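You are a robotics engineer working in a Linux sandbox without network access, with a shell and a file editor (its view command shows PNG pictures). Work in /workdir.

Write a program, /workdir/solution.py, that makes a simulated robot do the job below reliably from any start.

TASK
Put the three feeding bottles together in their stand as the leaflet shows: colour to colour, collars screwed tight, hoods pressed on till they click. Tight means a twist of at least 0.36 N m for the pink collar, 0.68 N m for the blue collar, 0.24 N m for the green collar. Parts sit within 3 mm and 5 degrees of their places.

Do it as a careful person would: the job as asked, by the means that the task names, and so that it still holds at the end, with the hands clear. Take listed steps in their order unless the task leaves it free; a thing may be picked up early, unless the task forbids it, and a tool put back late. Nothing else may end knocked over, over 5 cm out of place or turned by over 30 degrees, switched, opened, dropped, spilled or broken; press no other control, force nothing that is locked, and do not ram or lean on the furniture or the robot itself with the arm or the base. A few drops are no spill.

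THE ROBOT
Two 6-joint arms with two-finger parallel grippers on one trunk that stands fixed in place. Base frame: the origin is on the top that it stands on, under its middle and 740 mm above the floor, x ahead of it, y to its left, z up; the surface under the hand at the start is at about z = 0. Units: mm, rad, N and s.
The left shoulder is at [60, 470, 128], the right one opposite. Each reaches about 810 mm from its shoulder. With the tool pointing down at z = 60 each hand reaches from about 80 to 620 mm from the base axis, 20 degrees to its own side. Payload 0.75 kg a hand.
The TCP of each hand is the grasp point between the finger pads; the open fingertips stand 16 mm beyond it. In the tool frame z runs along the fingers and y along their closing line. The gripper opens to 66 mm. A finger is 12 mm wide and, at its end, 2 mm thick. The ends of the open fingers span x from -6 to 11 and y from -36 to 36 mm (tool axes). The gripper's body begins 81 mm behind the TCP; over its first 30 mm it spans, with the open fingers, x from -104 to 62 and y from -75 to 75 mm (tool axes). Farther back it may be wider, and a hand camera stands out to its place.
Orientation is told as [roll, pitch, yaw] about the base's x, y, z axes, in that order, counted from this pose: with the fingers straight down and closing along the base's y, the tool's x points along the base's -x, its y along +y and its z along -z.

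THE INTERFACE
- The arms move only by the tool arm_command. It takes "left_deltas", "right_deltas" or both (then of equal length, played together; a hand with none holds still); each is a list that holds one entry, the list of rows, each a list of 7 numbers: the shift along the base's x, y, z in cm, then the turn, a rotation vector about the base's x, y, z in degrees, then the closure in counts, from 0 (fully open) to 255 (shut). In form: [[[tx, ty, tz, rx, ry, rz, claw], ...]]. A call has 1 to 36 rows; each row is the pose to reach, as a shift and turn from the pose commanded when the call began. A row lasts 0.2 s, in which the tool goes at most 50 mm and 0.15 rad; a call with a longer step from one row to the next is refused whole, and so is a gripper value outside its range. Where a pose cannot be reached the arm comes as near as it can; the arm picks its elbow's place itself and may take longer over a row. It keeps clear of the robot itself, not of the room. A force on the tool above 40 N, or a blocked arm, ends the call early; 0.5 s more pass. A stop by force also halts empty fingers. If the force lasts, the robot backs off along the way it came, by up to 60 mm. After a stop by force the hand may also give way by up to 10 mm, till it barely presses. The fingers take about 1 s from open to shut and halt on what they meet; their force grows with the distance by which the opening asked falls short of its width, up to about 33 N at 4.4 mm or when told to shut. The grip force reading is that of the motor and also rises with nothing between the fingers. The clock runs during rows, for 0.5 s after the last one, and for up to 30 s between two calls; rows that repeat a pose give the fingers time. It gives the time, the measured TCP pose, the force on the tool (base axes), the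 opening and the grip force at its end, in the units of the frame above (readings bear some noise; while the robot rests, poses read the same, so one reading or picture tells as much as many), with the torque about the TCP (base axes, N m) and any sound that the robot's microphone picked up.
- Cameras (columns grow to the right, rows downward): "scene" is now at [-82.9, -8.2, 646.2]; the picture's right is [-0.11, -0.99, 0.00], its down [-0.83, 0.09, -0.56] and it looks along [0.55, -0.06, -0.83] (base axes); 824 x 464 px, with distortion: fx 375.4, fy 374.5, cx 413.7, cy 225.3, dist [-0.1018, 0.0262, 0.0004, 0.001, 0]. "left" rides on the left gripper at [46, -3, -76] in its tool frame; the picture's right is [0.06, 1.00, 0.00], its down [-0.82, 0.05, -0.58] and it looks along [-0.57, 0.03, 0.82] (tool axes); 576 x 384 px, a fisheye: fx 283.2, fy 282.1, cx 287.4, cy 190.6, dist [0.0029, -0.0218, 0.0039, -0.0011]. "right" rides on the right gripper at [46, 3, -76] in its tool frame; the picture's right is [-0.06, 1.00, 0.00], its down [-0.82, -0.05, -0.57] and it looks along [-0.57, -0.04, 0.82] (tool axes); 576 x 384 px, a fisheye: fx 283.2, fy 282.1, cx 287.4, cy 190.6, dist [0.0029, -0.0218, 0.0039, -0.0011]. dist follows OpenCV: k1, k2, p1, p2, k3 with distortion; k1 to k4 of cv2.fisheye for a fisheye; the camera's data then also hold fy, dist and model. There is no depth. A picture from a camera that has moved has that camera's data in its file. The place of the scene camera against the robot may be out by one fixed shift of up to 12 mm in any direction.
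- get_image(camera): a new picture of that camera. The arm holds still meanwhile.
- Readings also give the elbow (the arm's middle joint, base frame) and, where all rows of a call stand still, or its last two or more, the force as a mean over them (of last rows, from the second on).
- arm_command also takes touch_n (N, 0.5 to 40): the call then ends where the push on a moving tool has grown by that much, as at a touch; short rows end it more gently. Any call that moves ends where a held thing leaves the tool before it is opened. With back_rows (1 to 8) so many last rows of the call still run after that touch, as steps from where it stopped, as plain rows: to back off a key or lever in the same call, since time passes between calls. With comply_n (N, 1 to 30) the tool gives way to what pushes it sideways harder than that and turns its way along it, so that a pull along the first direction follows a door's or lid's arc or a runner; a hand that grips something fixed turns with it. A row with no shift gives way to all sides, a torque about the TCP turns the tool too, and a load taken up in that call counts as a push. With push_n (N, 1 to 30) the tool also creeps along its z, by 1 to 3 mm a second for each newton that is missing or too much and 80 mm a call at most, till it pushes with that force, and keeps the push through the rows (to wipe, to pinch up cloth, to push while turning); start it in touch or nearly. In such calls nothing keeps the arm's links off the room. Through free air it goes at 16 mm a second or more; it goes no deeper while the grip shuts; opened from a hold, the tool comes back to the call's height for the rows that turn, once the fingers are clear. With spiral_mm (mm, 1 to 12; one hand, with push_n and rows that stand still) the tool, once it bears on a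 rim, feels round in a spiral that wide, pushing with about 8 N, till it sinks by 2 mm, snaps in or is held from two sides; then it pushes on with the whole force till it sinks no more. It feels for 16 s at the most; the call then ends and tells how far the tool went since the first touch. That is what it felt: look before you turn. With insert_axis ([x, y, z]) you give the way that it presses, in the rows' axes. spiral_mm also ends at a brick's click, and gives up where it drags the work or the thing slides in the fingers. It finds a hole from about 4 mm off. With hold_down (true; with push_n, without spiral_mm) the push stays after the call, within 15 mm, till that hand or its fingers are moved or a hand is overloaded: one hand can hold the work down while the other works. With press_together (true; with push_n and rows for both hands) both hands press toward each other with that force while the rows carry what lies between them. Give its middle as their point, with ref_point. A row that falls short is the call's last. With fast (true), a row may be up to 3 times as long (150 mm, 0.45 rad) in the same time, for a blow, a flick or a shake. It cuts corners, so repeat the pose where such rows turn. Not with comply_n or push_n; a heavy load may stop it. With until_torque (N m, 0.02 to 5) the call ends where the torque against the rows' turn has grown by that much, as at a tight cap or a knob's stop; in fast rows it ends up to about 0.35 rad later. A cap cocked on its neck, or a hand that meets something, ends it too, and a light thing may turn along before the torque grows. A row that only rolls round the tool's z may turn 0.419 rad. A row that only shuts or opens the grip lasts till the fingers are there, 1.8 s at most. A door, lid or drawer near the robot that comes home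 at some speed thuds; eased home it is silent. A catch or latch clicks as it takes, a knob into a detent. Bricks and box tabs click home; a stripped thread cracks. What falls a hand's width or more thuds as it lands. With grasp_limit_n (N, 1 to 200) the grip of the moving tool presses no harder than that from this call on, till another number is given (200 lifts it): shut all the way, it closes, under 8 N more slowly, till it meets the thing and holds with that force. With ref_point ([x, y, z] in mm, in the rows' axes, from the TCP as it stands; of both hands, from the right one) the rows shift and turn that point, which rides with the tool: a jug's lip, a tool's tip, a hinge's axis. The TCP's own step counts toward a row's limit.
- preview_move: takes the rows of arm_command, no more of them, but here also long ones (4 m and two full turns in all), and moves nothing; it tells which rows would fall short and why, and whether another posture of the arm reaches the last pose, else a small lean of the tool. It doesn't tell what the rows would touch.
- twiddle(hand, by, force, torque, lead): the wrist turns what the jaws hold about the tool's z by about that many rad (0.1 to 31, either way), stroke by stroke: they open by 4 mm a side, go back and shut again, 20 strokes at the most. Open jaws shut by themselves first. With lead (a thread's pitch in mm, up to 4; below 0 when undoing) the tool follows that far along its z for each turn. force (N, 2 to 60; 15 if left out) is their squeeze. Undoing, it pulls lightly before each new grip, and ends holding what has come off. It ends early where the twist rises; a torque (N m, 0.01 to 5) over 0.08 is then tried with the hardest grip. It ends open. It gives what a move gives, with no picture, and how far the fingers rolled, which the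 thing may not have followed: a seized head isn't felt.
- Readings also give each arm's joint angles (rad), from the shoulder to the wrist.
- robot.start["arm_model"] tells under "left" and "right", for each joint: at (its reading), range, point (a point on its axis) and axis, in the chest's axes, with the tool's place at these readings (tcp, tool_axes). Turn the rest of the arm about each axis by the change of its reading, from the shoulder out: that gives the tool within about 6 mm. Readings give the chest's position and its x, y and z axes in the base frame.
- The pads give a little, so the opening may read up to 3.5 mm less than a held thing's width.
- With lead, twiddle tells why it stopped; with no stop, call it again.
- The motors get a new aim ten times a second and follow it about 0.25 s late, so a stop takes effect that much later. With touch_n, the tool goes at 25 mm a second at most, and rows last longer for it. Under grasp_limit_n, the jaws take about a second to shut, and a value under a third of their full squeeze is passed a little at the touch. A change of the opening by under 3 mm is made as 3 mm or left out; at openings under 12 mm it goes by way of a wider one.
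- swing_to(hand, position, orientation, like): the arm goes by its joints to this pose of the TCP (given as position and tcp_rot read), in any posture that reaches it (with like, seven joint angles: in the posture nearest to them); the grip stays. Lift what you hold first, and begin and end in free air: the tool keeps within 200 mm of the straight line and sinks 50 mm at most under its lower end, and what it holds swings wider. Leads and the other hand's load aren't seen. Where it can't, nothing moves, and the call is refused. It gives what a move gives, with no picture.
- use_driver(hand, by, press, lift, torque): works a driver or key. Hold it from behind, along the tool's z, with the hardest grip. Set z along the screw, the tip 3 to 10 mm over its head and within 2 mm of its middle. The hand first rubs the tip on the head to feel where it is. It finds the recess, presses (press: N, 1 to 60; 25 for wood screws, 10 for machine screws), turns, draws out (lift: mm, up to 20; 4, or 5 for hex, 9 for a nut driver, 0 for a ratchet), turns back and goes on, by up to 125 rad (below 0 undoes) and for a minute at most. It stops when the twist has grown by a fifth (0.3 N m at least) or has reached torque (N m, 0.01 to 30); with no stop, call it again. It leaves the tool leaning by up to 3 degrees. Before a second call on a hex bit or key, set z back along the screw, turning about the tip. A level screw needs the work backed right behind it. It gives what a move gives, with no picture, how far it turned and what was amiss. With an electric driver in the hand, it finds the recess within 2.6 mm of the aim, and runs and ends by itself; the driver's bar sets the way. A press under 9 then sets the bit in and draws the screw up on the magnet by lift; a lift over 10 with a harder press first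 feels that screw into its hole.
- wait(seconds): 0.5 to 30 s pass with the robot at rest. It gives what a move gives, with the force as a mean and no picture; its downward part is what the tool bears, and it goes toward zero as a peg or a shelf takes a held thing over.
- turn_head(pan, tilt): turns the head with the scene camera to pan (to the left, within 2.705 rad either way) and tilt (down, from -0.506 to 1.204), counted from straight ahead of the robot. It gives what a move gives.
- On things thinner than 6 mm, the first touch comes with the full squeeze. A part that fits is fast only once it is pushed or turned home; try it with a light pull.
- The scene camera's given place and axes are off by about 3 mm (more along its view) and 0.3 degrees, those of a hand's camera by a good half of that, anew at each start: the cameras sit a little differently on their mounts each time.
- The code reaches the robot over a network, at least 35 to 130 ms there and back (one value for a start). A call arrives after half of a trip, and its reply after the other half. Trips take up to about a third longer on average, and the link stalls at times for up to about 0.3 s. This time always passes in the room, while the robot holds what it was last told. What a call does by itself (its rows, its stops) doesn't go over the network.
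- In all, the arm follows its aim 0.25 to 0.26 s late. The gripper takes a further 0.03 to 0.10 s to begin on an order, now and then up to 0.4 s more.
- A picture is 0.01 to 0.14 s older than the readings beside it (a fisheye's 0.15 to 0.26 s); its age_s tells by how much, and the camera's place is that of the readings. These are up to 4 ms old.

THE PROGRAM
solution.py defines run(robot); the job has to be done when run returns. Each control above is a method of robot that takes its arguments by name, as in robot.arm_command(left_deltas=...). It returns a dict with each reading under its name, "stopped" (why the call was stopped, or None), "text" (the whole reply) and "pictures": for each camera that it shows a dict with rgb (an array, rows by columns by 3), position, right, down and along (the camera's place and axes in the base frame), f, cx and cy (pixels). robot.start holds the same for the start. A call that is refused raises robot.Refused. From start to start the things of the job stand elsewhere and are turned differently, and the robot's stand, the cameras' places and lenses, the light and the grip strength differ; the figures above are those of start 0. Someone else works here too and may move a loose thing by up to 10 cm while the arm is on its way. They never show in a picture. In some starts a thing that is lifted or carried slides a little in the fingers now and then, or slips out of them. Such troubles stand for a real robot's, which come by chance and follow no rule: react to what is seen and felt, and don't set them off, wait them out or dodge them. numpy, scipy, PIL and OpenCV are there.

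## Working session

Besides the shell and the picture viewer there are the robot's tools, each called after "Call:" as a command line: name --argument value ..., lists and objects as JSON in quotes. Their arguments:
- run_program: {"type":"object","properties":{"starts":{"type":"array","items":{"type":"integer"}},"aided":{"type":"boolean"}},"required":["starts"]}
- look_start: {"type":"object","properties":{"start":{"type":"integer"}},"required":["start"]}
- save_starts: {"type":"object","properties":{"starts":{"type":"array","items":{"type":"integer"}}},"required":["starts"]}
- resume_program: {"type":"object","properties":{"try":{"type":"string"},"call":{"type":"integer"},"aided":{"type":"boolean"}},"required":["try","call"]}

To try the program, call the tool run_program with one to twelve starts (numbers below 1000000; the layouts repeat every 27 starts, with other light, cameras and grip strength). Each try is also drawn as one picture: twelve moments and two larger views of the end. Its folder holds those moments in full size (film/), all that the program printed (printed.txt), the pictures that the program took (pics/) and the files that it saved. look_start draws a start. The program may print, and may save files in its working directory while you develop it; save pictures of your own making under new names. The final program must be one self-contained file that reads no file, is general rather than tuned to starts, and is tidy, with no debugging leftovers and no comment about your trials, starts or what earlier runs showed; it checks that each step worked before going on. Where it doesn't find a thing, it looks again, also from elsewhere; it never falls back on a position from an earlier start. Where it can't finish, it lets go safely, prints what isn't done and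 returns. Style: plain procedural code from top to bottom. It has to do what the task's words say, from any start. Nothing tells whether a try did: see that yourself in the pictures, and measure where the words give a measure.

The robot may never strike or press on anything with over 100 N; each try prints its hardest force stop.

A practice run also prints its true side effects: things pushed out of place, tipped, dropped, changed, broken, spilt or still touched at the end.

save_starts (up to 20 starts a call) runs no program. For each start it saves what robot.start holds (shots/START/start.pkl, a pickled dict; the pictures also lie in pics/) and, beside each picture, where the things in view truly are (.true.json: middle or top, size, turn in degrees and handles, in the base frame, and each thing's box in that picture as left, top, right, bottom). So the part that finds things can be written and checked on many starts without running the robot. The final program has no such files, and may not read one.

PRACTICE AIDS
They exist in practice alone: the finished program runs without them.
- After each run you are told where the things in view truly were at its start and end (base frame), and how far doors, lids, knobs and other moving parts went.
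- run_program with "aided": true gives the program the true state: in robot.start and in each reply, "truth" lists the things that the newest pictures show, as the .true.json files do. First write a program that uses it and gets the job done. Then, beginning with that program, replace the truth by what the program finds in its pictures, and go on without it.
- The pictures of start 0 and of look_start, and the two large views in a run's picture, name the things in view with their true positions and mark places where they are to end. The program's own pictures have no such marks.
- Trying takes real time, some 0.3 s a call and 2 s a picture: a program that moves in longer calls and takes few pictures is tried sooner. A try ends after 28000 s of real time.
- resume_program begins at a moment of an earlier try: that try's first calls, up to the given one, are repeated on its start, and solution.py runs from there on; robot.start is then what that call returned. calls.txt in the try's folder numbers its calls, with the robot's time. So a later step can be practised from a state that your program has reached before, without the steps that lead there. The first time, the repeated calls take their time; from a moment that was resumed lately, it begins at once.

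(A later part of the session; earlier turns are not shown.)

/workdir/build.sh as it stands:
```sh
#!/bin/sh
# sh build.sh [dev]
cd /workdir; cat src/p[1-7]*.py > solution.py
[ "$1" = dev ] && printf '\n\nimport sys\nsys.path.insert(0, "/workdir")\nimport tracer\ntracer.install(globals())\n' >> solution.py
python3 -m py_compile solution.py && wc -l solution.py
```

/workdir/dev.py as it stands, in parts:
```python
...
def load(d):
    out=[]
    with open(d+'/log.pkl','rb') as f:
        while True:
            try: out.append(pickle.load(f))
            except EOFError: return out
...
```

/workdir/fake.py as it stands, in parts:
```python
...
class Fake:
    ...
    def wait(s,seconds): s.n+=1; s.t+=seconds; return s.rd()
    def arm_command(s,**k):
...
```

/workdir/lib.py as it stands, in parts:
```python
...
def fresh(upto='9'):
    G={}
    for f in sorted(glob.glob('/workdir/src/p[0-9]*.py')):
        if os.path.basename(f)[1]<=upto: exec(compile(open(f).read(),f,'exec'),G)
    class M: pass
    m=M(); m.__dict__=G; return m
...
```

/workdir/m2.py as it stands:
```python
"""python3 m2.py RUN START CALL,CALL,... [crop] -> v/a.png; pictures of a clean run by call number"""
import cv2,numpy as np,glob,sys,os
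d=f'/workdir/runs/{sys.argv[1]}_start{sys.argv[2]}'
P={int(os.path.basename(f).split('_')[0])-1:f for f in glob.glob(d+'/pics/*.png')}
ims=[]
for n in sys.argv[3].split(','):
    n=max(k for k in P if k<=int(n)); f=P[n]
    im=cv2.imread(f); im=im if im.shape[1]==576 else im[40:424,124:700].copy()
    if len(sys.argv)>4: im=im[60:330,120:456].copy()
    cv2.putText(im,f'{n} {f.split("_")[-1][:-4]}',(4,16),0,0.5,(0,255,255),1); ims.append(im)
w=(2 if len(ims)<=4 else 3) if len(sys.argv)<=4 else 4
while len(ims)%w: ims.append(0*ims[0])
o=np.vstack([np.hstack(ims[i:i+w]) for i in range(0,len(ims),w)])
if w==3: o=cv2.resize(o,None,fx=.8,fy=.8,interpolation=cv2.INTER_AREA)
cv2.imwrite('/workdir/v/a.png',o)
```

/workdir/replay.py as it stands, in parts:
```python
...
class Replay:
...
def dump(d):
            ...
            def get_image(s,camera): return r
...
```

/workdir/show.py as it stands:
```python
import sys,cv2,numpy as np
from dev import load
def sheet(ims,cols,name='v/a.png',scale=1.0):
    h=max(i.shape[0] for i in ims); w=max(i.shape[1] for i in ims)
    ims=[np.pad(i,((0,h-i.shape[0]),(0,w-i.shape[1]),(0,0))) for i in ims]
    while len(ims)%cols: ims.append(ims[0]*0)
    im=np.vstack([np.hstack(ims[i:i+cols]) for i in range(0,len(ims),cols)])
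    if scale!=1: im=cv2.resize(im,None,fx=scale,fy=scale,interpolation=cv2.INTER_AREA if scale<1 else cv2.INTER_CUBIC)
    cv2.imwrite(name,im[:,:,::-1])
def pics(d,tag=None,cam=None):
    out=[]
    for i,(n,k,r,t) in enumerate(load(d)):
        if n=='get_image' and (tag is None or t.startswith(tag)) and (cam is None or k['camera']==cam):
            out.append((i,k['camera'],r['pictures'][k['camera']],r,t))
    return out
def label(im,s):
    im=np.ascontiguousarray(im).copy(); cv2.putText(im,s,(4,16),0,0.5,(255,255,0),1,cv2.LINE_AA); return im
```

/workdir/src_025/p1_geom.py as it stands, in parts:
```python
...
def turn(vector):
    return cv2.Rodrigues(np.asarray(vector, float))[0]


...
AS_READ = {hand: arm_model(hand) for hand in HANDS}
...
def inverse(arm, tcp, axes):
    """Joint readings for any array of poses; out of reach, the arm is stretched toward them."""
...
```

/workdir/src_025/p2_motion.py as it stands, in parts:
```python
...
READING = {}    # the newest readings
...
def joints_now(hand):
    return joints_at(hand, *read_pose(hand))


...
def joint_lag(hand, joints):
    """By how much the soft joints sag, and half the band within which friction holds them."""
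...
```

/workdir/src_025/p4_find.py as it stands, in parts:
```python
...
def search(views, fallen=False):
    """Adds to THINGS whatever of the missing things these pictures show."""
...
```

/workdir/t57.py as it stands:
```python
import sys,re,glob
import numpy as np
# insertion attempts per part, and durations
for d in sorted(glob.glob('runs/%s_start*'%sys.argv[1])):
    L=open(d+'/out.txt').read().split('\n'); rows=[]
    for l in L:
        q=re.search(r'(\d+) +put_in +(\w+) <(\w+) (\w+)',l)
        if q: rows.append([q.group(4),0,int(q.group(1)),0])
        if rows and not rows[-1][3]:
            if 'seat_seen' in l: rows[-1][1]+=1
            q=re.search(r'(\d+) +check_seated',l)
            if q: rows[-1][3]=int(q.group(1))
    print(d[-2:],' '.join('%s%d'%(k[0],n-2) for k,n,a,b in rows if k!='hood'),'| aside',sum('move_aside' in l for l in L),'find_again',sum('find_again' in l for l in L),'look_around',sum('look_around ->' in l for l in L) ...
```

View /workdir/v/a.png

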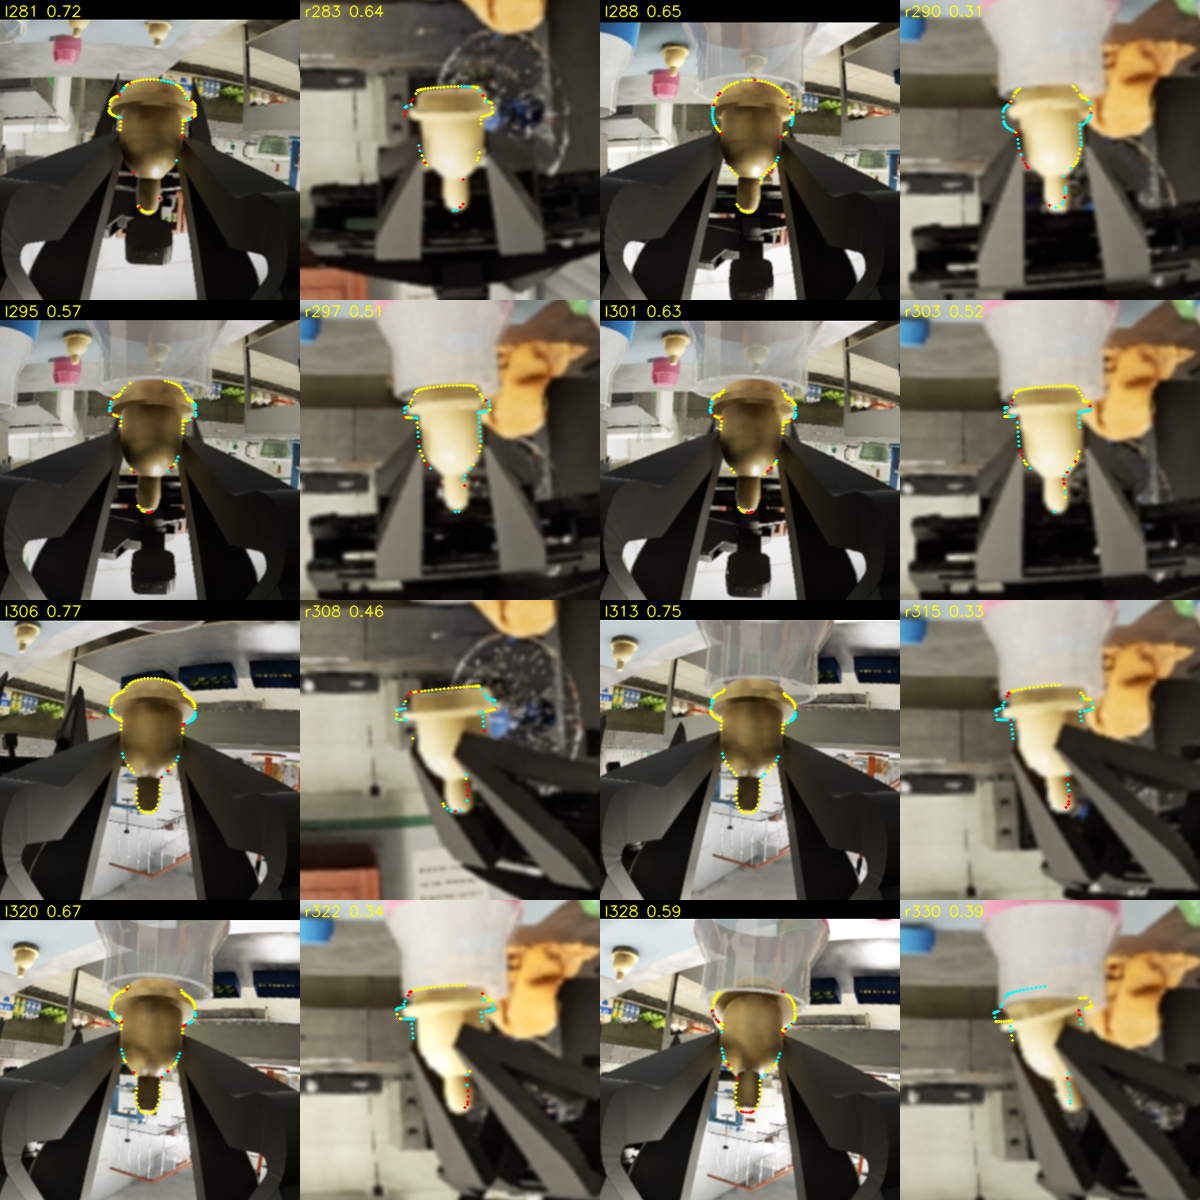

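```bash
cd /workdir && python3 t57.py 024; python3 t57.py 022; grep -h -A1 -E "put_in .*teat" runs/024_start*/out.txt | grep -c . ; for d in runs/024_start*; do grep -E "pick_up .*teat" $d/out.txt | sed -E 's/.*axes\(tilt ([0-9]+).*/\1/' | tr '\n' ' '; echo -n "| "; done
```

```text
54 b1 b1 b1 t1 t2 t1 c1 c1 c1 | aside 0 find_again 0 look_around 0
58 b1 b1 b1 t1 t2 t1 c1 c1 c1 | aside 2 find_again 2 look_around 0
59 b1 b1 b1 t1 t1 t1 c1 c1 c1 | aside 0 find_again 2 look_around 0
62 b1 b1 b1 t1 t1 t3 c1 c1 c1 | aside 2 find_again 0 look_around 0
65 b1 b1 b1 t1 t1 t4 c1 c1 c1 | aside 1 find_again 2 look_around 0
66 b1 b1 b1 t1 t1 t1 c1 c1 c1 | aside 0 find_again 0 look_around 0
67 b1 b1 t1 t1 c1 c1 | aside 15 find_again 2 look_around 0
68 b1 b1 b1 t1 t1 t1 c1 c1 c1 | aside 1 find_again 0 look_around 0
69 b1 b1 b1 t1 t1 t1 c1 c1 c1 | aside 0 find_again 1 look_around 0
77 b1 b1 b1 t1 t1 t1 c1 c1 c1 | aside 1 find_again 4 look_around 0
79 b1 b1 b1 t1 t1 t1 c1 c1 c1 | aside 0 find_again 0 look_around 0
80 b1 b1 b1 t3 t1 t1 c1 c1 c1 | aside 0 find_again 2 look_around 0
10 b1 b1 b1 t1 t1 t1 c1 c1 c1 | aside 1 find_again 5 look_around 0
11 b1 b1 b1 t1 t1 t1 c1 c1 c1 | aside 1 find_again 1 look_around 0
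43 b1 b1 b1 t1 t1 t1 c1 c1 c1 | aside 0 find_again 0 look_around 0
44 b1 b-2 b-1 b1 b1 t3 t1 t1 c1 c1 c1 | aside 0 find_again 6 look_around 0
45 b1 b1 b1 t1 t1 t1 c1 c1 c1 | aside 1 find_again 0 look_around 1
46 b-2 b-2 b-2 b-2 b-2 b-2 b-2 b1 b1 b1 t1 t1 t1 c1 c1 c1 | aside 9 find_again 25 look_around 1
47 b1 b1 b1 t1 t8 t1 t3 c1 c2 | aside 4 find_again 6 look_around 0
48 b1 b-2 b-2 b-2 b-2 b1 b1 t1 t1 t1 t1 c1 c1 c1 | aside 1 find_again 11 look_around 1
49 b1 b-2 b-2 b1 b1 t5 t1 t1 c1 c1 c1 | aside 0 find_again 6 look_around 1
50 b1 b1 b1 t1 t1 t1 c2 c1 c1 | aside 1 find_again 1 look_around 0
51 b1 b1 b1 t1 t1 t1 c1 c1 | aside 7 find_again 1 look_around 1
52 b1 b1 t1 t2 c1 | aside 6 find_again 1 look_around 0
104
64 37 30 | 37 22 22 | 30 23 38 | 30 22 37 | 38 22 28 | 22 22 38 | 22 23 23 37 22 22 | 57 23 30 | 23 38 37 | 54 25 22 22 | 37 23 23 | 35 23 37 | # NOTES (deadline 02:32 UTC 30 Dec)
```

```bash
cd /workdir && cat > t61.py <<'E'
import sys,re,glob
for d in sorted(glob.glob('runs/%s_start*'%sys.argv[1])):
    L=open(d+'/out.txt').read().split('\n'); blk=None
    for l in L:
        if re.search(r'put_in .*teat',l): blk=[l]
        elif blk is not None:
            blk.append(l)
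            if 'check_seated' in l or 'Setback' in l:
                if sum('seat_seen' in x for x in blk)>=int(sys.argv[2])+2:
                    print('==',d[-2:],blk[0].strip()[:90])
                    for x in blk:
                        if re.search('seat_seen|lower|settle',x): print(re.sub(r' +',' ',x)[:175])
                blk=None
E
python3 t61.py 024 2
```

```text
== 54 166   196   put_in  right <latex teat [457.6  59.4 137.6] 0° in blue>
 170 199 seat_seen -> off [ 0.7 2.8 44.3] lean 5.3 seat-nominal [-0.1 1.5 -0.9] sup 0.60/0.6 0.64/0.2 0.62/0.3 err [-2.7 2.4 0.8] true z 203 tilt 1 yaw 41 
 173 204 settle -> [0.0 0.2 0.9] F [-5.7 -4.8 -0.8] w 22.6 
 174 205 lower -> 2.27 (aim -2) off [-0.8 0.7] F [1.3 0.5 3.0] w 22.6 
 177 205 seat_seen -> off [-0.9 -0.3 1.5] lean 5.0 seat-nominal [-0.1 0.6 0.5] sup 0.97/0.6 0.00/0.0 0.95/0.2 err [-1.9 1.6 0.4] true z 162 tilt 5 yaw 42 
 180 209 settle -> [-0.7 -0.3 -2.3] F [3.3 4.0 0.8] w 22.6 
 181 210 lower -> -0.43 (aim -2) off [0.4 0.7] F [-1.0 -1.2 3.1] w 22.6 
 184 210 seat_seen -> off [ 0.1 0.7 -0.2] lean 1.2 seat-nominal [-0.2 0.8 0.3] sup 0.65/0.5 0.69/0.1 1.00/0.2 err [-1.6 2.3 0.5] true z 160 tilt 0 yaw 42 
 189 214 seat_seen -> off [0.2 0.0 0.3] lean 1.0 seat-nominal [-0.2 0.6 0.1] sup 0.73/0.8 0.77/0.5 0.84/0.3 err [-2.1 1.6 0.9] true z 160 tilt 0 yaw 42 
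== 58 202   270   put_in  right <latex teat [463.4 -60.8 138.2] 0° in blue>
 206 273 seat_seen -> off [-0.2 2.7 43.1] lean 1.6 seat-nominal [ 2.7 -1.2 0.7] sup 0.76/0.7 0.56/0.3 0.91/0.4 err [-2.1 -1.4 2.9] true z 202 tilt 1 yaw 112 
 210 278 settle -> [1.5 0.5 1.4] F [6.6 7.5 2.2] w 21.6 
 211 279 lower -> 6.01 (aim -2) off [-0.8 1.2] F [5.2 4.9 1.9] w 21.6 
 214 279 seat_seen -> off [-0.1 1.2 5.5] lean 1.3 seat-nominal [ 0.3 -1.2 0.6] sup 0.84/0.7 0.80/0.3 0.91/0.4 err [-1.6 -1.6 2.3] true z 165 tilt 1 yaw 111 
 215 281 settle -> [-0.3 -0.4 -1.0] F [-5.1 -5.4 -1.3] w 21.6 
 216 283 lower -> 0.24 (aim -2) off [0.5 1.3] F [2.3 2.3 5.6] w 21.5 
 219 283 seat_seen -> off [-0.9 0.8 0.9] lean 3.0 seat-nominal [ 0.5 -0.5 -0.2] sup 0.81/0.7 0.81/0.2 0.95/0.2 err [-1.8 -1.4 2.0] true z 160 tilt 1 yaw 111 
 224 288 seat_seen -> off [ 0.2 1.1 -0.4] lean 0.8 seat-nominal [ 0.0 -1.2 0.4] sup 0.84/1.0 0.89/0.5 0.61/0.5 err [-2.0 -1.5 1.4] true z 160 tilt 0 yaw 111 
== 62 234   302   put_in  right <latex teat [544.4 -55.4 135.9] 0° in green>
 238 307 seat_seen -> off [ 2.1 -0.3 42.8] lean 1.2 seat-nominal [-1.8 2.3 1.4] sup 0.82/0.8 0.00/0.0 0.41/0.8 err [1.9 1.9 1.0] true z 202 tilt 1 yaw -167 
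 239 309 settle -> [-0.4 0.2 1.0] F [7.5 5.9 1.7] w 22.3 
 240 311 lower -> 0.93 (aim -2) off [1.3 1.8] F [3.6 3.0 6.1] w 22.3 
 243 311 seat_seen -> off [-2.5 -2.0 1.5] lean 6.5 seat-nominal [-0.3 3.2 1.8] sup 0.88/0.7 0.00/0.0 0.48/0.5 err [1.5 2.5 1.7] true z 160 tilt 1 yaw -166 
 247 316 settle -> [-1.6 -1.3 -2.6] F [ 6.2 4.3 -0.1] w 22.3 
 248 317 lower -> 5.76 (aim -2) off [3.3 2.6] F [2.6 3.2 6.9] w 22.3 
 251 317 seat_seen -> off [4.9 6.2 5.6] lean 8.1 seat-nominal [-0.1 1.4 1.7] sup 0.97/0.7 0.00/0.0 0.57/0.6 err [1.8 2.3 0.7] true z 165 tilt 7 yaw -167 
 254 322 settle -> [0.1 0.4 1.6] F [1.5 0.7 2.1] w 22.1 
 255 323 lower -> 1.94 (aim -2) off [0.8 0.8] F [-2.0 -0.2 2.8] w 22.1 
 258 323 seat_seen -> off [-1.0 -0.9 1.8] lean 2.2 seat-nominal [0.7 1.5 2.3] sup 0.87/0.7 0.00/0.0 0.49/0.4 err [2.2 2.3 1.5] true z 161 tilt 2 yaw -166 
 263 328 seat_seen -> off [0.7 0.5 0.5] lean 0.9 seat-nominal [0.4 0.1 1.0] sup 0.74/0.9 0.81/0.3 0.59/0.6 err [ 3.5 4.0 -0.1] true z 160 tilt 0 yaw -166 
== 65 190   229   put_in  right <latex teat [377.6 -56.0 138.3] 0° in green>
 194 233 seat_seen -> off [ 0.5 2.3 41.6] lean 5.9 seat-nominal [ 2.6 -0.7 -1.4] sup 0.66/0.7 1.00/0.1 0.40/0.7 err [ 2.8 -1.9 0.2] true z 201 tilt 17 yaw -162 
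 195 235 settle -> [ 0.3 -0.3 0.1] F [-0.1 -0.1 1.6] w 22.2 
 196 237 lower -> 3.27 (aim -2) off [2.8 1.7] F [-0.4 0.5 7.6] w 22.1 
 199 237 seat_seen -> off [ 2.4 -0.2 2.6] lean 4.6 seat-nominal [2.9 0.6 0.8] sup 0.70/0.8 1.00/0.2 0.66/0.5 err [ 1.2 -1.9 1.2] true z 163 tilt 10 yaw -162 
 200 239 settle -> [0.4 0.3 1.0] F [-3.5 -5.4 -1.2] w 22.2 
 201 240 lower -> 2.93 (aim -2) off [2.7 1.0] F [-0.3 0.6 6.4] w 22.1 
 204 240 seat_seen -> off [3.7 0.9 3.8] lean 8.6 seat-nominal [3.7 0.9 0.8] sup 0.94/0.9 1.00/0.3 0.73/0.6 err [ 0.8 -0.8 1.0] true z 164 tilt 9 yaw -163 
 209 245 seat_seen -> off [ 3.3 0.5 45.1] lean 3.4 seat-nominal [1.3 0.9 1.1] sup 0.97/0.7 0.60/0.3 0.71/0.6 err [ 0.3 -0.3 1.9] true z 205 tilt 1 yaw 155 
 212 250 settle -> [ 0.0 0.2 -1.6] F [2.6 4.1 0.7] w 22.1 
 213 251 lower -> 0.41 (aim -2) off [ 2.0 -0.1] F [4.3 6.1 4.1] w 22.1 
 216 251 seat_seen -> off [1.0 0.3 0.6] lean 0.4 seat-nominal [2.1 0.3 0.5] sup 0.98/0.8 0.95/0.3 0.69/0.4 err [ 1.0 -1.1 1.7] true z 160 tilt 1 yaw 154 
 221 256 seat_seen -> off [0.8 0.2 0.3] lean 1.0 seat-nominal [-0.4 -0.3 1.8] sup 0.98/1.0 0.81/0.6 0.35/0.8 err [ 1.1 -0.9 3.1] true z 160 tilt 0 yaw 154 
== 80 139   174   put_in  right <latex teat [546.4  52.3 137.3] 0° in pink>
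 143 177 seat_seen -> off [-0.6 -0.8 47.5] lean 1.3 seat-nominal [0.7 0.0 0.4] sup 0.73/0.8 0.00/0.0 0.60/0.7 err [-2.6 -3.8 0.2] true z 208 tilt 2 yaw 75 
 145 180 settle -> [-0.1 0.2 0.3] F [-7.3 -7.7 -0.7] w 22.8 
 146 182 lower -> 4.70 (aim -2) off [3.5 2.2] F [4.2 4.7 5.9] w 22.8 
 149 182 seat_seen -> off [2.1 2.1 4.9] lean 3.9 seat-nominal [3.1 0.5 0.2] sup 0.78/0.7 0.00/0.0 0.51/0.6 err [-2.7 -4.1 0.4] true z 165 tilt 4 yaw 74 
 150 183 settle -> [-0.5 -0.3 0.5] F [-8.1 -8.7 -1.6] w 22.8 
 151 185 lower -> 5.61 (aim -2) off [1.6 1.1] F [8.0 7.5 3.8] w 22.8 
 154 185 seat_seen -> off [2.9 2.5 5.6] lean 1.9 seat-nominal [ 2.0 -0.4 0.4] sup 0.88/0.8 0.00/0.0 0.53/0.7 err [-3.3 -4.3 1.3] true z 165 tilt 2 yaw 74 
 158 190 settle -> [-1.7 0.4 -3.4] F [2.9 2.5 1.2] w 22.8 
 159 191 lower -> 0.08 (aim -2) off [ 0.3 -2.0] F [4.9 3.8 0.3] w 22.8 
 162 191 seat_seen -> off [ 1.4 -0.8 -0.2] lean 0.6 seat-nominal [-0.4 -0.2 0.4] sup 0.94/0.5 0.00/0.0 0.36/0.4 err [-2.3 -3.9 0.6] true z 160 tilt 0 yaw 74 
 167 195 seat_seen -> off [ 1.0 -0.1 0.1] lean 1.2 seat-nominal [-0.4 0.1 -0.0] sup 0.59/0.8 0.74/0.3 0.58/0.7 err [-2.0 -3.3 0.4] true z 160 tilt 0 yaw 74 
```

```bash
cd /workdir && cat replay.py; sed -n '/def from_ck/,$p' lib.py; cat dev.py | sed -n '/def load/,/^def [a-k,m-z]/p' | head -30; ls runs/024_start62 | head -30; ls runs/022_start47 | head -8; ls runs/022_start47/pics | wc -l
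```

```text
"""Development only: replays a logged try and saves the state at every look as a case."""
import sys,os,pickle,copy,glob,io,contextlib,numpy as np,cv2
from dev import load
from lib import fresh
import tracer
import functools
@functools.lru_cache(None)
def pic_files(d):
    fs=sorted((f for f in glob.glob(d+'/pics/*.png') if '/000_' not in f),key=lambda f:int(os.path.basename(f).split('_')[0]))
    ns=[(i,e[1]['camera']) for i,e in enumerate(load(d)) if e[0]=='get_image']
    assert all(c in os.path.basename(f) for (i,c),f in zip(ns,fs))
    return {i:f for (i,c),f in zip(ns,fs)}
def with_rgb(d,r,n):
    for c,p in r.get('pictures',{}).items():
        if 'rgb' not in p: p['rgb']=cv2.imread(pic_files(d)[n])[:,:,::-1]
    return r
class Done(BaseException): pass
class Replay:
    class Refused(Exception): pass
    def __init__(s,d): s.d=d; s.L=load(d); s.start=s.L[0][2]; s.n=0
    def __getattr__(s,name):
        def f(**k):
            s.n+=1
            if s.n>=len(s.L): raise Done
            n,a,r,_=s.L[s.n]; assert n==name,(s.n,n,name)
            if 'refused' in r: raise s.Refused(r['refused'])
            return with_rgb(s.d,copy.deepcopy(r),s.n)
        return f
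def dump(d):
    G={}; exec(compile(open(d+'/solution.py').read().split('\nimport sys\n')[0],'sol','exec'),G); r=Replay(d); cases=[]; take=G['take_view']
    def tv(robot,camera):
        if r.n>30 and r.L[r.n][0]!='get_image':
            G['READING'].pop('pictures',None); f=sys._getframe(1); names=[]
            while f and len(names)<6: names.append(f.f_code.co_name); f=f.f_back
            cases.append(dict(n=r.n+1,hand=camera,by=[x for x in names if x[0]!='<'],state=pickle.dumps({k:G[k] for k in tracer.STATE})))
        return take(robot,camera)
    G['take_view']=tv
    try:
        with contextlib.redirect_stdout(io.StringIO()): G['run'](r)
    except (Done,r.Refused): pass
    except AssertionError as e: print('diverged',e)
    pickle.dump(cases,open(d+'/cases.pkl','wb')); print(d,len(cases),r.n,len(r.L),flush=True)
LOGS={}; M=[]
def cases(d): return pickle.load(open(d+'/cases.pkl','rb'))
def set_state(m,state):
    G=m.__dict__
    for k,v in state.items():
        if k=='ERRORS': m.ERRORS[:]=0; m.correct_cameras(v,[])
        elif isinstance(v,list): G[k][:]=v
        elif isinstance(v,dict): G[k].update(v)
        else: G[k]=v
def open_case(m,d,c):
    """sets the state, gives the views and the truth"""
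    if d not in LOGS: LOGS.clear(); LOGS[d]=load(d)
    L=LOGS[d]; set_state(m,pickle.loads(c['state'])); V=[]; T=[]; n=c['n']
    while n<len(L) and L[n][0]=='get_image':
        r=with_rgb(d,copy.deepcopy(L[n][2]),n)
        class One:
            def get_image(s,camera): return r
        v=m.take_view(One(),L[n][1]['camera']); v['i']=n; V.append(v); T+=[t for t in r.get('truth') or [] if 'size' in t]; n+=1
    return V,T
def case_at(m,d,n): 
    c=[c for c in cases(d) if c['n']<=n][-1]; return open_case(m,d,c)
def true_of(m,t,T):
    c=[u for u in T if u['name']==m.name_of(t).replace('bottle','feeding bottle')]
    return min(c,key=lambda u:np.linalg.norm(m.middle_of(t)-u['centre'])) if c else None
if __name__=='__main__':
    for d in sys.argv[1:]: dump(d)
def from_ck(d,n):
    """state at the last checkpoint up to call n"""
    m=fresh(); f=max(f for f in glob.glob(d+'/ck*.pkl') if int(f[-8:-4])<=n)
    for k,v in pickle.load(open(f,'rb')).items():
        if k=='ERRORS': m.correct_cameras(v,[])
        elif isinstance(v,list): getattr(m,k)[:]=v
        elif isinstance(v,(dict,set)): getattr(m,k).update(v)
        else: setattr(m,k,v)
    print('ck',f[-8:-4]); return m
np.set_printoptions(precision=1,suppress=True,linewidth=200)
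def load(d):
    out=[]
    with open(d+'/log.pkl','rb') as f:
        while True:
            try: out.append(pickle.load(f))
            except EOFError: return out
CMD={}; CLAW={'left':0,'right':0}
def init(robot):
calls.txt
ck0032.pkl
ck0090.pkl
ck0117.pkl
ck0145.pkl
ck0171.pkl
ck0200.pkl
ck0226.pkl
ck0263.pkl
ck0288.pkl
ck0316.pkl
ck0342.pkl
ck0406.pkl
ck0490.pkl
ck0556.pkl
ck0624.pkl
ck0639.pkl
ck0704.pkl
ck0719.pkl
ck0784.pkl
ck0799.pkl
film
film.png
log.pkl
out.txt
pics
printed.txt
solution.py
calls.txt
ck0032.pkl
ck0051.pkl
ck0078.pkl
ck0103.pkl
ck0149.pkl
ck0276.pkl
ck0303.pkl
610
```

```bash
cd /workdir && export OMP_NUM_THREADS=1; (ls -d runs/024_start* | xargs -n1 -P2 python3 replay.py > /tmp/replay024.txt 2>&1; ls -d runs/022_start* | xargs -n1 -P2 python3 replay.py > /tmp/replay022.txt 2>&1) > /dev/null 2>&1 &
cd /workdir && cat > solution.py <<'E'
import numpy as np
from scipy.spatial.transform import Rotation
def run(robot):
    r=robot.wait(seconds=0.5)
    def show(tag,r):
        print(tag,np.round(r['left_position'],1),np.round(r['left_tcp_rot'],3),r['left_force'],r['left_width'],[ (t['name'],t['centre'],t['tilt']) for t in robot.get_image(camera='right').get('truth',[]) if 'teat' in t['name'] and t['centre'][2]>100 or 'pink feed' in t['name']])
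        robot.get_image(camera='left')
    show('start',r)
    for c in (140,110,77):
        r=robot.arm_command(left_deltas=[[[0,0,0,0,0,0,c]]*3]); show('open %d'%c,r)
    z=Rotation.from_euler('xyz',r['left_tcp_rot']).as_matrix()@[0,0,-1]
    for d in (8,8,8,12,34):
        r=robot.arm_command(left_deltas=[[[*(-z*d/10),0,0,0,77]]*2]); show('back %d'%d,r)
E
sed -n '308,322p' runs/025_start337/calls.txt
```

```text
308 353.9 s arm_command
309 354.9 s arm_command
310 355.8 s arm_command
311 356.8 s arm_command
312 358.3 s arm_command
313 358.4 s get_image
314 358.4 s get_image
315 358.5 s get_image
316 360.5 s arm_command
317 362.4 s arm_command
318 362.5 s get_image
319 362.6 s get_image
320 362.6 s get_image
321 364.9 s arm_command
322 366.9 s arm_command
```

Call:
resume_program --try "025_start337" --call 315 --aided true

```text
start 337: the program ran to its end; ended at 369 s after 27 calls; force stops 0; side effects: none; picture: runs/026_start337/film.png
truly, at the start (base frame, mm): bottle stand middle [467.0, -70.0, 24.0], turned 90.0 degrees; pink feeding bottle middle [403.0, 389.0, 27.0], turned 5.0 degrees; latex teat middle [602.0, -310.0, 31.0], turned 90.0 degrees; blue feeding bottle middle [366.0, -360.0, 71.0], turned -69.0 degrees; latex teat middle [353.0, -91.0, 31.0], turned 153.0 degrees; green feeding bottle middle [646.0, -167.0, 71.0], turned 155.0 degrees; latex teat middle [675.0, 155.0, 23.0], turned 17.0 degrees; pink collar middle [619.0, 0.0, 20.0], turned -66.0 degrees; pink hood middle [459.0, -416.0, 32.0], turned -15.0 degrees; blue collar middle [592.0, 283.0, 19.0], turned -104.0 degrees; blue hood middle [440.0, 206.0, 32.0], turned 30.0 degrees; green collar middle [665.0, -83.0, 17.0], turned 91.0 degrees; green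 hood middle [373.0, 86.0, 32.0], turned -105.0 degrees; bottle leaflet middle [209.0, -145.0, 133.0], turned 91.0 degrees; bottle mat middle [502.0, -70.0, 4.0], turned 90.0 degrees; orange t-shirt middle [313.0, 459.0, 31.0], its own corners (two of the hem, then the upper outer ends) [[317.0, 379.0, 1.0], [310.0, 451.0, 1.0], [410.0, 508.0, 1.0], [236.0, 403.0, 1.0]], the middle of its top edge [336.0, 542.0, 5.0], 20% lying open
truly, at the end (base frame, mm): bottle stand middle [449.0, -85.0, 24.0], turned -159.0 degrees; pink feeding bottle middle [528.0, -53.0, 81.0], turned 127.0 degrees; latex teat middle [602.0, -310.0, 31.0], turned 90.0 degrees; blue feeding bottle middle [449.0, -84.0, 81.0], turned -76.0 degrees; latex teat middle [481.0, -298.0, 31.0], turned 59.0 degrees; green feeding bottle middle [370.0, -115.0, 81.0], turned -152.0 degrees; latex teat middle [421.0, 98.0, 21.0], turned 175.0 degrees; pink collar middle [619.0, 0.0, 20.0], turned -66.0 degrees; pink hood middle [459.0, -416.0, 32.0], turned -15.0 degrees; blue collar middle [592.0, 283.0, 19.0], turned -104.0 degrees; blue hood middle [440.0, 206.0, 32.0], turned 30.0 degrees; green collar middle [665.0, -83.0, 17.0], turned 91.0 degrees; green hood middle [371.0, 85.0, 32.0], turned -105.0 degrees; bottle mat middle [502.0, -70.0, 4.0], turned 90.0 degrees; bottle leaflet middle [209.0, -145.0, 133.0], turned 91.0 degrees
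start [542.4 -39.5 162.1] [-0.138 -0.913 -0.358] [2.5, -3.6, 3.4] 21.6 [('pink feeding bottle', [531.0, -56.0, 82.0], 3), ('latex teat', [530.0, -56.0, 160.0], 20)]
open 140 [542.9 -38.2 160.8] [-0.132 -0.913 -0.355] [2.1, -2.0, 4.1] 30.2 [('pink feeding bottle', [528.0, -54.0, 80.0], 0), ('latex teat', [522.0, -50.0, 154.0], 38)]
open 110 [543.  -39.5 163.5] [-0.147 -0.922 -0.346] [3.8, -4.0, 7.6] 37.2 [('pink feeding bottle', [533.0, -57.0, 83.0], 5), ('latex teat', [532.0, -56.0, 158.0], 38)]
open 77 [541.7 -38.  158.9] [-0.138 -0.906 -0.351] [-0.3, 0.4, 1.1] 46.0 [('pink feeding bottle', [529.0, -54.0, 81.0], 0)]
back 8 [539.  -33.7 144.1] [-0.113 -0.883 -0.366] [7.1, -9.4, 0.3] 46.0 [('pink feeding bottle', [529.0, -54.0, 81.0], 0)]
back 8 [534.9 -30.4 149.9] [-0.113 -0.883 -0.366] [8.4, -8.2, 1.0] 46.0 [('pink feeding bottle', [529.0, -53.0, 81.0], 0)]
back 8 [529.7 -27.1 157.3] [-0.115 -0.885 -0.367] [7.4, -7.4, 0.3] 46.0 [('pink feeding bottle', [528.0, -53.0, 81.0], 0)]
back 12 [521.5 -22.3 164.3] [-0.113 -0.885 -0.367] [5.9, -8.7, -0.3] 46.0 [('pink feeding bottle', [528.0, -53.0, 81.0], 0)]
back 34 [496.6  -9.5 184.8] [-0.115 -0.887 -0.367] [4.9, -6.9, 0.4] 46.0 [('pink feeding bottle', [528.0, -53.0, 81.0], 0)]
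```

```bash
cd /workdir && cp solution.py exp_release.py && sh build.sh && cmp solution.py src_025/solution_clean.txt && echo restored; cat /tmp/replay024.txt /tmp/replay022.txt; pgrep -fa replay.py | head -3
cat > t62.py <<'E'
from lib import *
import re
np.set_printoptions(precision=1,suppress=True,linewidth=200,floatmode='fixed')
for d in sorted(glob.glob('runs/024_start*')):
    L=open(d+'/out.txt').read().split('\n'); out=[]; kind=None
    for l in L:
        q=re.search(r'put_(in|down) +(\w+) <(\w+) (\w+)',l)
        if q: kind=q.group(4)[0]+q.group(2)[0]
        q=re.search(r'lower -> (\S+) \(aim (\S+)\)',l)
        if q and kind[0]=='b' and float(q.group(2))>5: out.append('%s %.1f'%(kind,float(q.group(1))-float(q.group(2))))
    print(d[-2:],out)
E
python3 t62.py
```

```text
2321 solution.py
restored
runs/024_start54 69 719 719
runs/024_start58 72 746 761
runs/024_start59 65 769 775
runs/024_start62 78 805 805
runs/024_start65 66 726 741
runs/024_start66 62 708 711
runs/024_start68 67 734 735
runs/024_start69 62 750 750
runs/024_start67 73 650 746
runs/024_start79 65 767 768
runs/024_start77 66 735 735
runs/024_start80 69 773 773
runs/022_start11 0 175 649
runs/022_start43 0 178 707
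runs/022_start10 0 179 720
runs/022_start45 0 115 655
runs/022_start44 0 177 678
runs/022_start47 0 171 692
runs/022_start48 0 189 824
runs/022_start46 0 196 960
runs/022_start49 0 190 1099
runs/022_start51 0 34 460
runs/022_start50 0 179 917
runs/022_start52 0 173 402
54 ['bl 0.1', 'br 5.0', 'br 3.6']
58 ['bl 1.4', 'br -0.5', 'br 1.6']
59 ['bl 7.3', 'br -3.9', 'br 2.4']
62 ['bl 0.6', 'br 2.1', 'br 1.5']
65 ['bl 2.6', 'br 0.2', 'br 0.7']
66 ['bl -1.0', 'br 2.0', 'br 3.2']
67 ['br 4.9', 'br 0.8']
68 ['bl 4.8', 'br 1.4', 'br 1.2']
69 ['bl 0.3', 'br 4.2', 'br 2.6']
77 ['bl 6.4', 'br -1.9', 'br 0.8']
79 ['bl 2.7', 'br -0.2', 'br -0.5']
80 ['bl 3.2', 'br -2.3', 'br -0.4']
```

```bash
cd /workdir && cat > t63.py <<'E'
"""joint lag per start: commanded minus read joints after free moves, rebuilt from the logged rows"""
from lib import *
from scipy.spatial.transform import Rotation
np.set_printoptions(precision=1,suppress=True,linewidth=200,floatmode='fixed')
ALL={}
for d in sorted(glob.glob('runs/024_start*')):
    m=fresh(); L=load(d); cmd={}; prev={}; rows=[]
    for name,k,r,n in L:
        if 'left_position' not in r or name=='get_image': continue
        m.READING.update(r)
        if name=='swing_to': cmd[k['hand']]=(np.array(k['position']),Rotation.from_euler('xyz',k['orientation']).as_matrix()@m.FINGERS_DOWN)
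        if name=='arm_command':
            if r['stopped']: cmd={}
            for h in m.HANDS:
                if h+'_deltas' in k and h in cmd:
                    R=np.array(k[h+'_deltas'][0]); p,A=cmd[h]
                    Q=m.inverse(m.AS_READ[h],np.vstack([p,p+R[:,:3]*10]),np.concatenate([A[None],Rotation.from_rotvec(np.radians(R[:,3:6])).as_matrix()@A]))
                    cmd[h]=(p+R[-1,:3]*10,m.turn(np.radians(R[-1,3:6]))@A)
                    q=m.joints_now(h); dq=Q[-1]-Q[max(-len(Q),-6)]; moved=q-prev[h]
                    if len(R)>5 and 'until_torque' not in k and 'reach' not in r['text']:
                        sag,band=m.joint_lag(h,q); rows.append((h=='left',n,*(Q[-1]-q-sag),*band,*dq,*moved))
        for h in m.HANDS: prev[h]=m.joints_now(h)
    X=ALL[d[-2:]]=np.array(rows); out=d[-2:]
    for left in (1,0):
        for j in (1,2):
            S=X[(X[:,0]==left)&(X[:,9]>0.009)&(np.abs(X[:,14+j])>0.03)&(X[:,1]<640)]
            up=S[S[:,14+j]<0]; dn=S[S[:,14+j]>0]
            a,b=np.median(up[:,2+j]),np.median(dn[:,2+j])
            out+=' | j%d half %4.1f (model %4.1f) mid %4.1f sd %3.1f'%(j,(b-a)*500,np.median(S[:,8+j])*1000,(a+b)*500,1480*np.median(np.abs(np.r_[up[:,2+j]-a,dn[:,2+j]-b])))
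    print(out)
pickle.dump(ALL,open('/tmp/lag.pkl','wb'))
E
python3 t63.py
```

```text
54 | j1 half 13.6 (model 12.6) mid -1.2 sd 3.1 | j2 half  8.6 (model  8.0) mid -0.6 sd 3.8 | j1 half 14.0 (model 12.8) mid -2.0 sd 3.8 | j2 half  9.1 (model  8.0) mid  1.8 sd 5.8
58 | j1 half 13.9 (model 13.3) mid -0.7 sd 2.9 | j2 half  5.2 (model  8.0) mid -1.3 sd 4.6 | j1 half 15.9 (model 12.4) mid -1.1 sd 4.7 | j2 half 10.1 (model  8.0) mid -2.3 sd 7.4
59 | j1 half 13.9 (model 13.0) mid -1.4 sd 2.6 | j2 half  7.9 (model  8.0) mid  0.0 sd 6.4 | j1 half 12.7 (model 12.2) mid -0.4 sd 5.2 | j2 half  8.6 (model  8.0) mid -2.7 sd 5.5
62 | j1 half 13.3 (model 12.3) mid -0.1 sd 3.2 | j2 half  9.2 (model  8.0) mid -2.5 sd 6.1 | j1 half 13.5 (model 12.7) mid -1.4 sd 3.8 | j2 half  9.0 (model  8.0) mid -1.1 sd 8.7
65 | j1 half 14.4 (model 12.7) mid -1.5 sd 2.8 | j2 half  9.2 (model  8.0) mid  0.6 sd 4.1 | j1 half 13.9 (model 12.3) mid -1.8 sd 4.1 | j2 half  7.5 (model  8.0) mid -0.8 sd 5.7
66 | j1 half 13.3 (model 12.3) mid -1.7 sd 4.3 | j2 half 10.2 (model  8.0) mid  1.9 sd 5.4 | j1 half 15.1 (model 12.9) mid  1.0 sd 5.6 | j2 half 12.9 (model  8.0) mid -2.9 sd 10.1
67 | j1 half 13.4 (model 11.8) mid -0.4 sd 4.6 | j2 half 10.4 (model  8.0) mid -2.1 sd 7.5 | j1 half 12.8 (model 11.4) mid -2.4 sd 2.9 | j2 half  8.3 (model  8.0) mid  1.9 sd 7.1
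68 | j1 half 13.3 (model 12.6) mid -0.4 sd 2.7 | j2 half 10.2 (model  8.0) mid -2.4 sd 7.3 | j1 half 13.9 (model 13.1) mid -2.3 sd 4.5 | j2 half  7.6 (model  8.0) mid -1.4 sd 6.4
69 | j1 half 13.3 (model 12.6) mid -3.2 sd 4.1 | j2 half  7.9 (model  8.0) mid  3.1 sd 7.4 | j1 half 14.5 (model 13.1) mid -1.5 sd 5.4 | j2 half  9.5 (model  8.0) mid -2.1 sd 10.6
77 | j1 half 14.1 (model 12.4) mid -0.8 sd 3.3 | j2 half  7.2 (model  8.0) mid -0.7 sd 5.5 | j1 half 12.6 (model 12.6) mid -0.7 sd 5.4 | j2 half 10.1 (model  8.0) mid -1.6 sd 9.2
79 | j1 half 13.8 (model 13.0) mid -0.4 sd 3.0 | j2 half  8.6 (model  8.0) mid -0.9 sd 3.1 | j1 half 13.7 (model 12.3) mid -1.5 sd 2.4 | j2 half  7.8 (model  8.0) mid -0.7 sd 3.8
80 | j1 half 14.4 (model 12.5) mid -3.0 sd 4.5 | j2 half  8.7 (model  8.0) mid  1.3 sd 8.6 | j1 half 14.1 (model 13.0) mid -0.5 sd 4.9 | j2 half  9.0 (model  8.0) mid  0.1 sd 7.6
```

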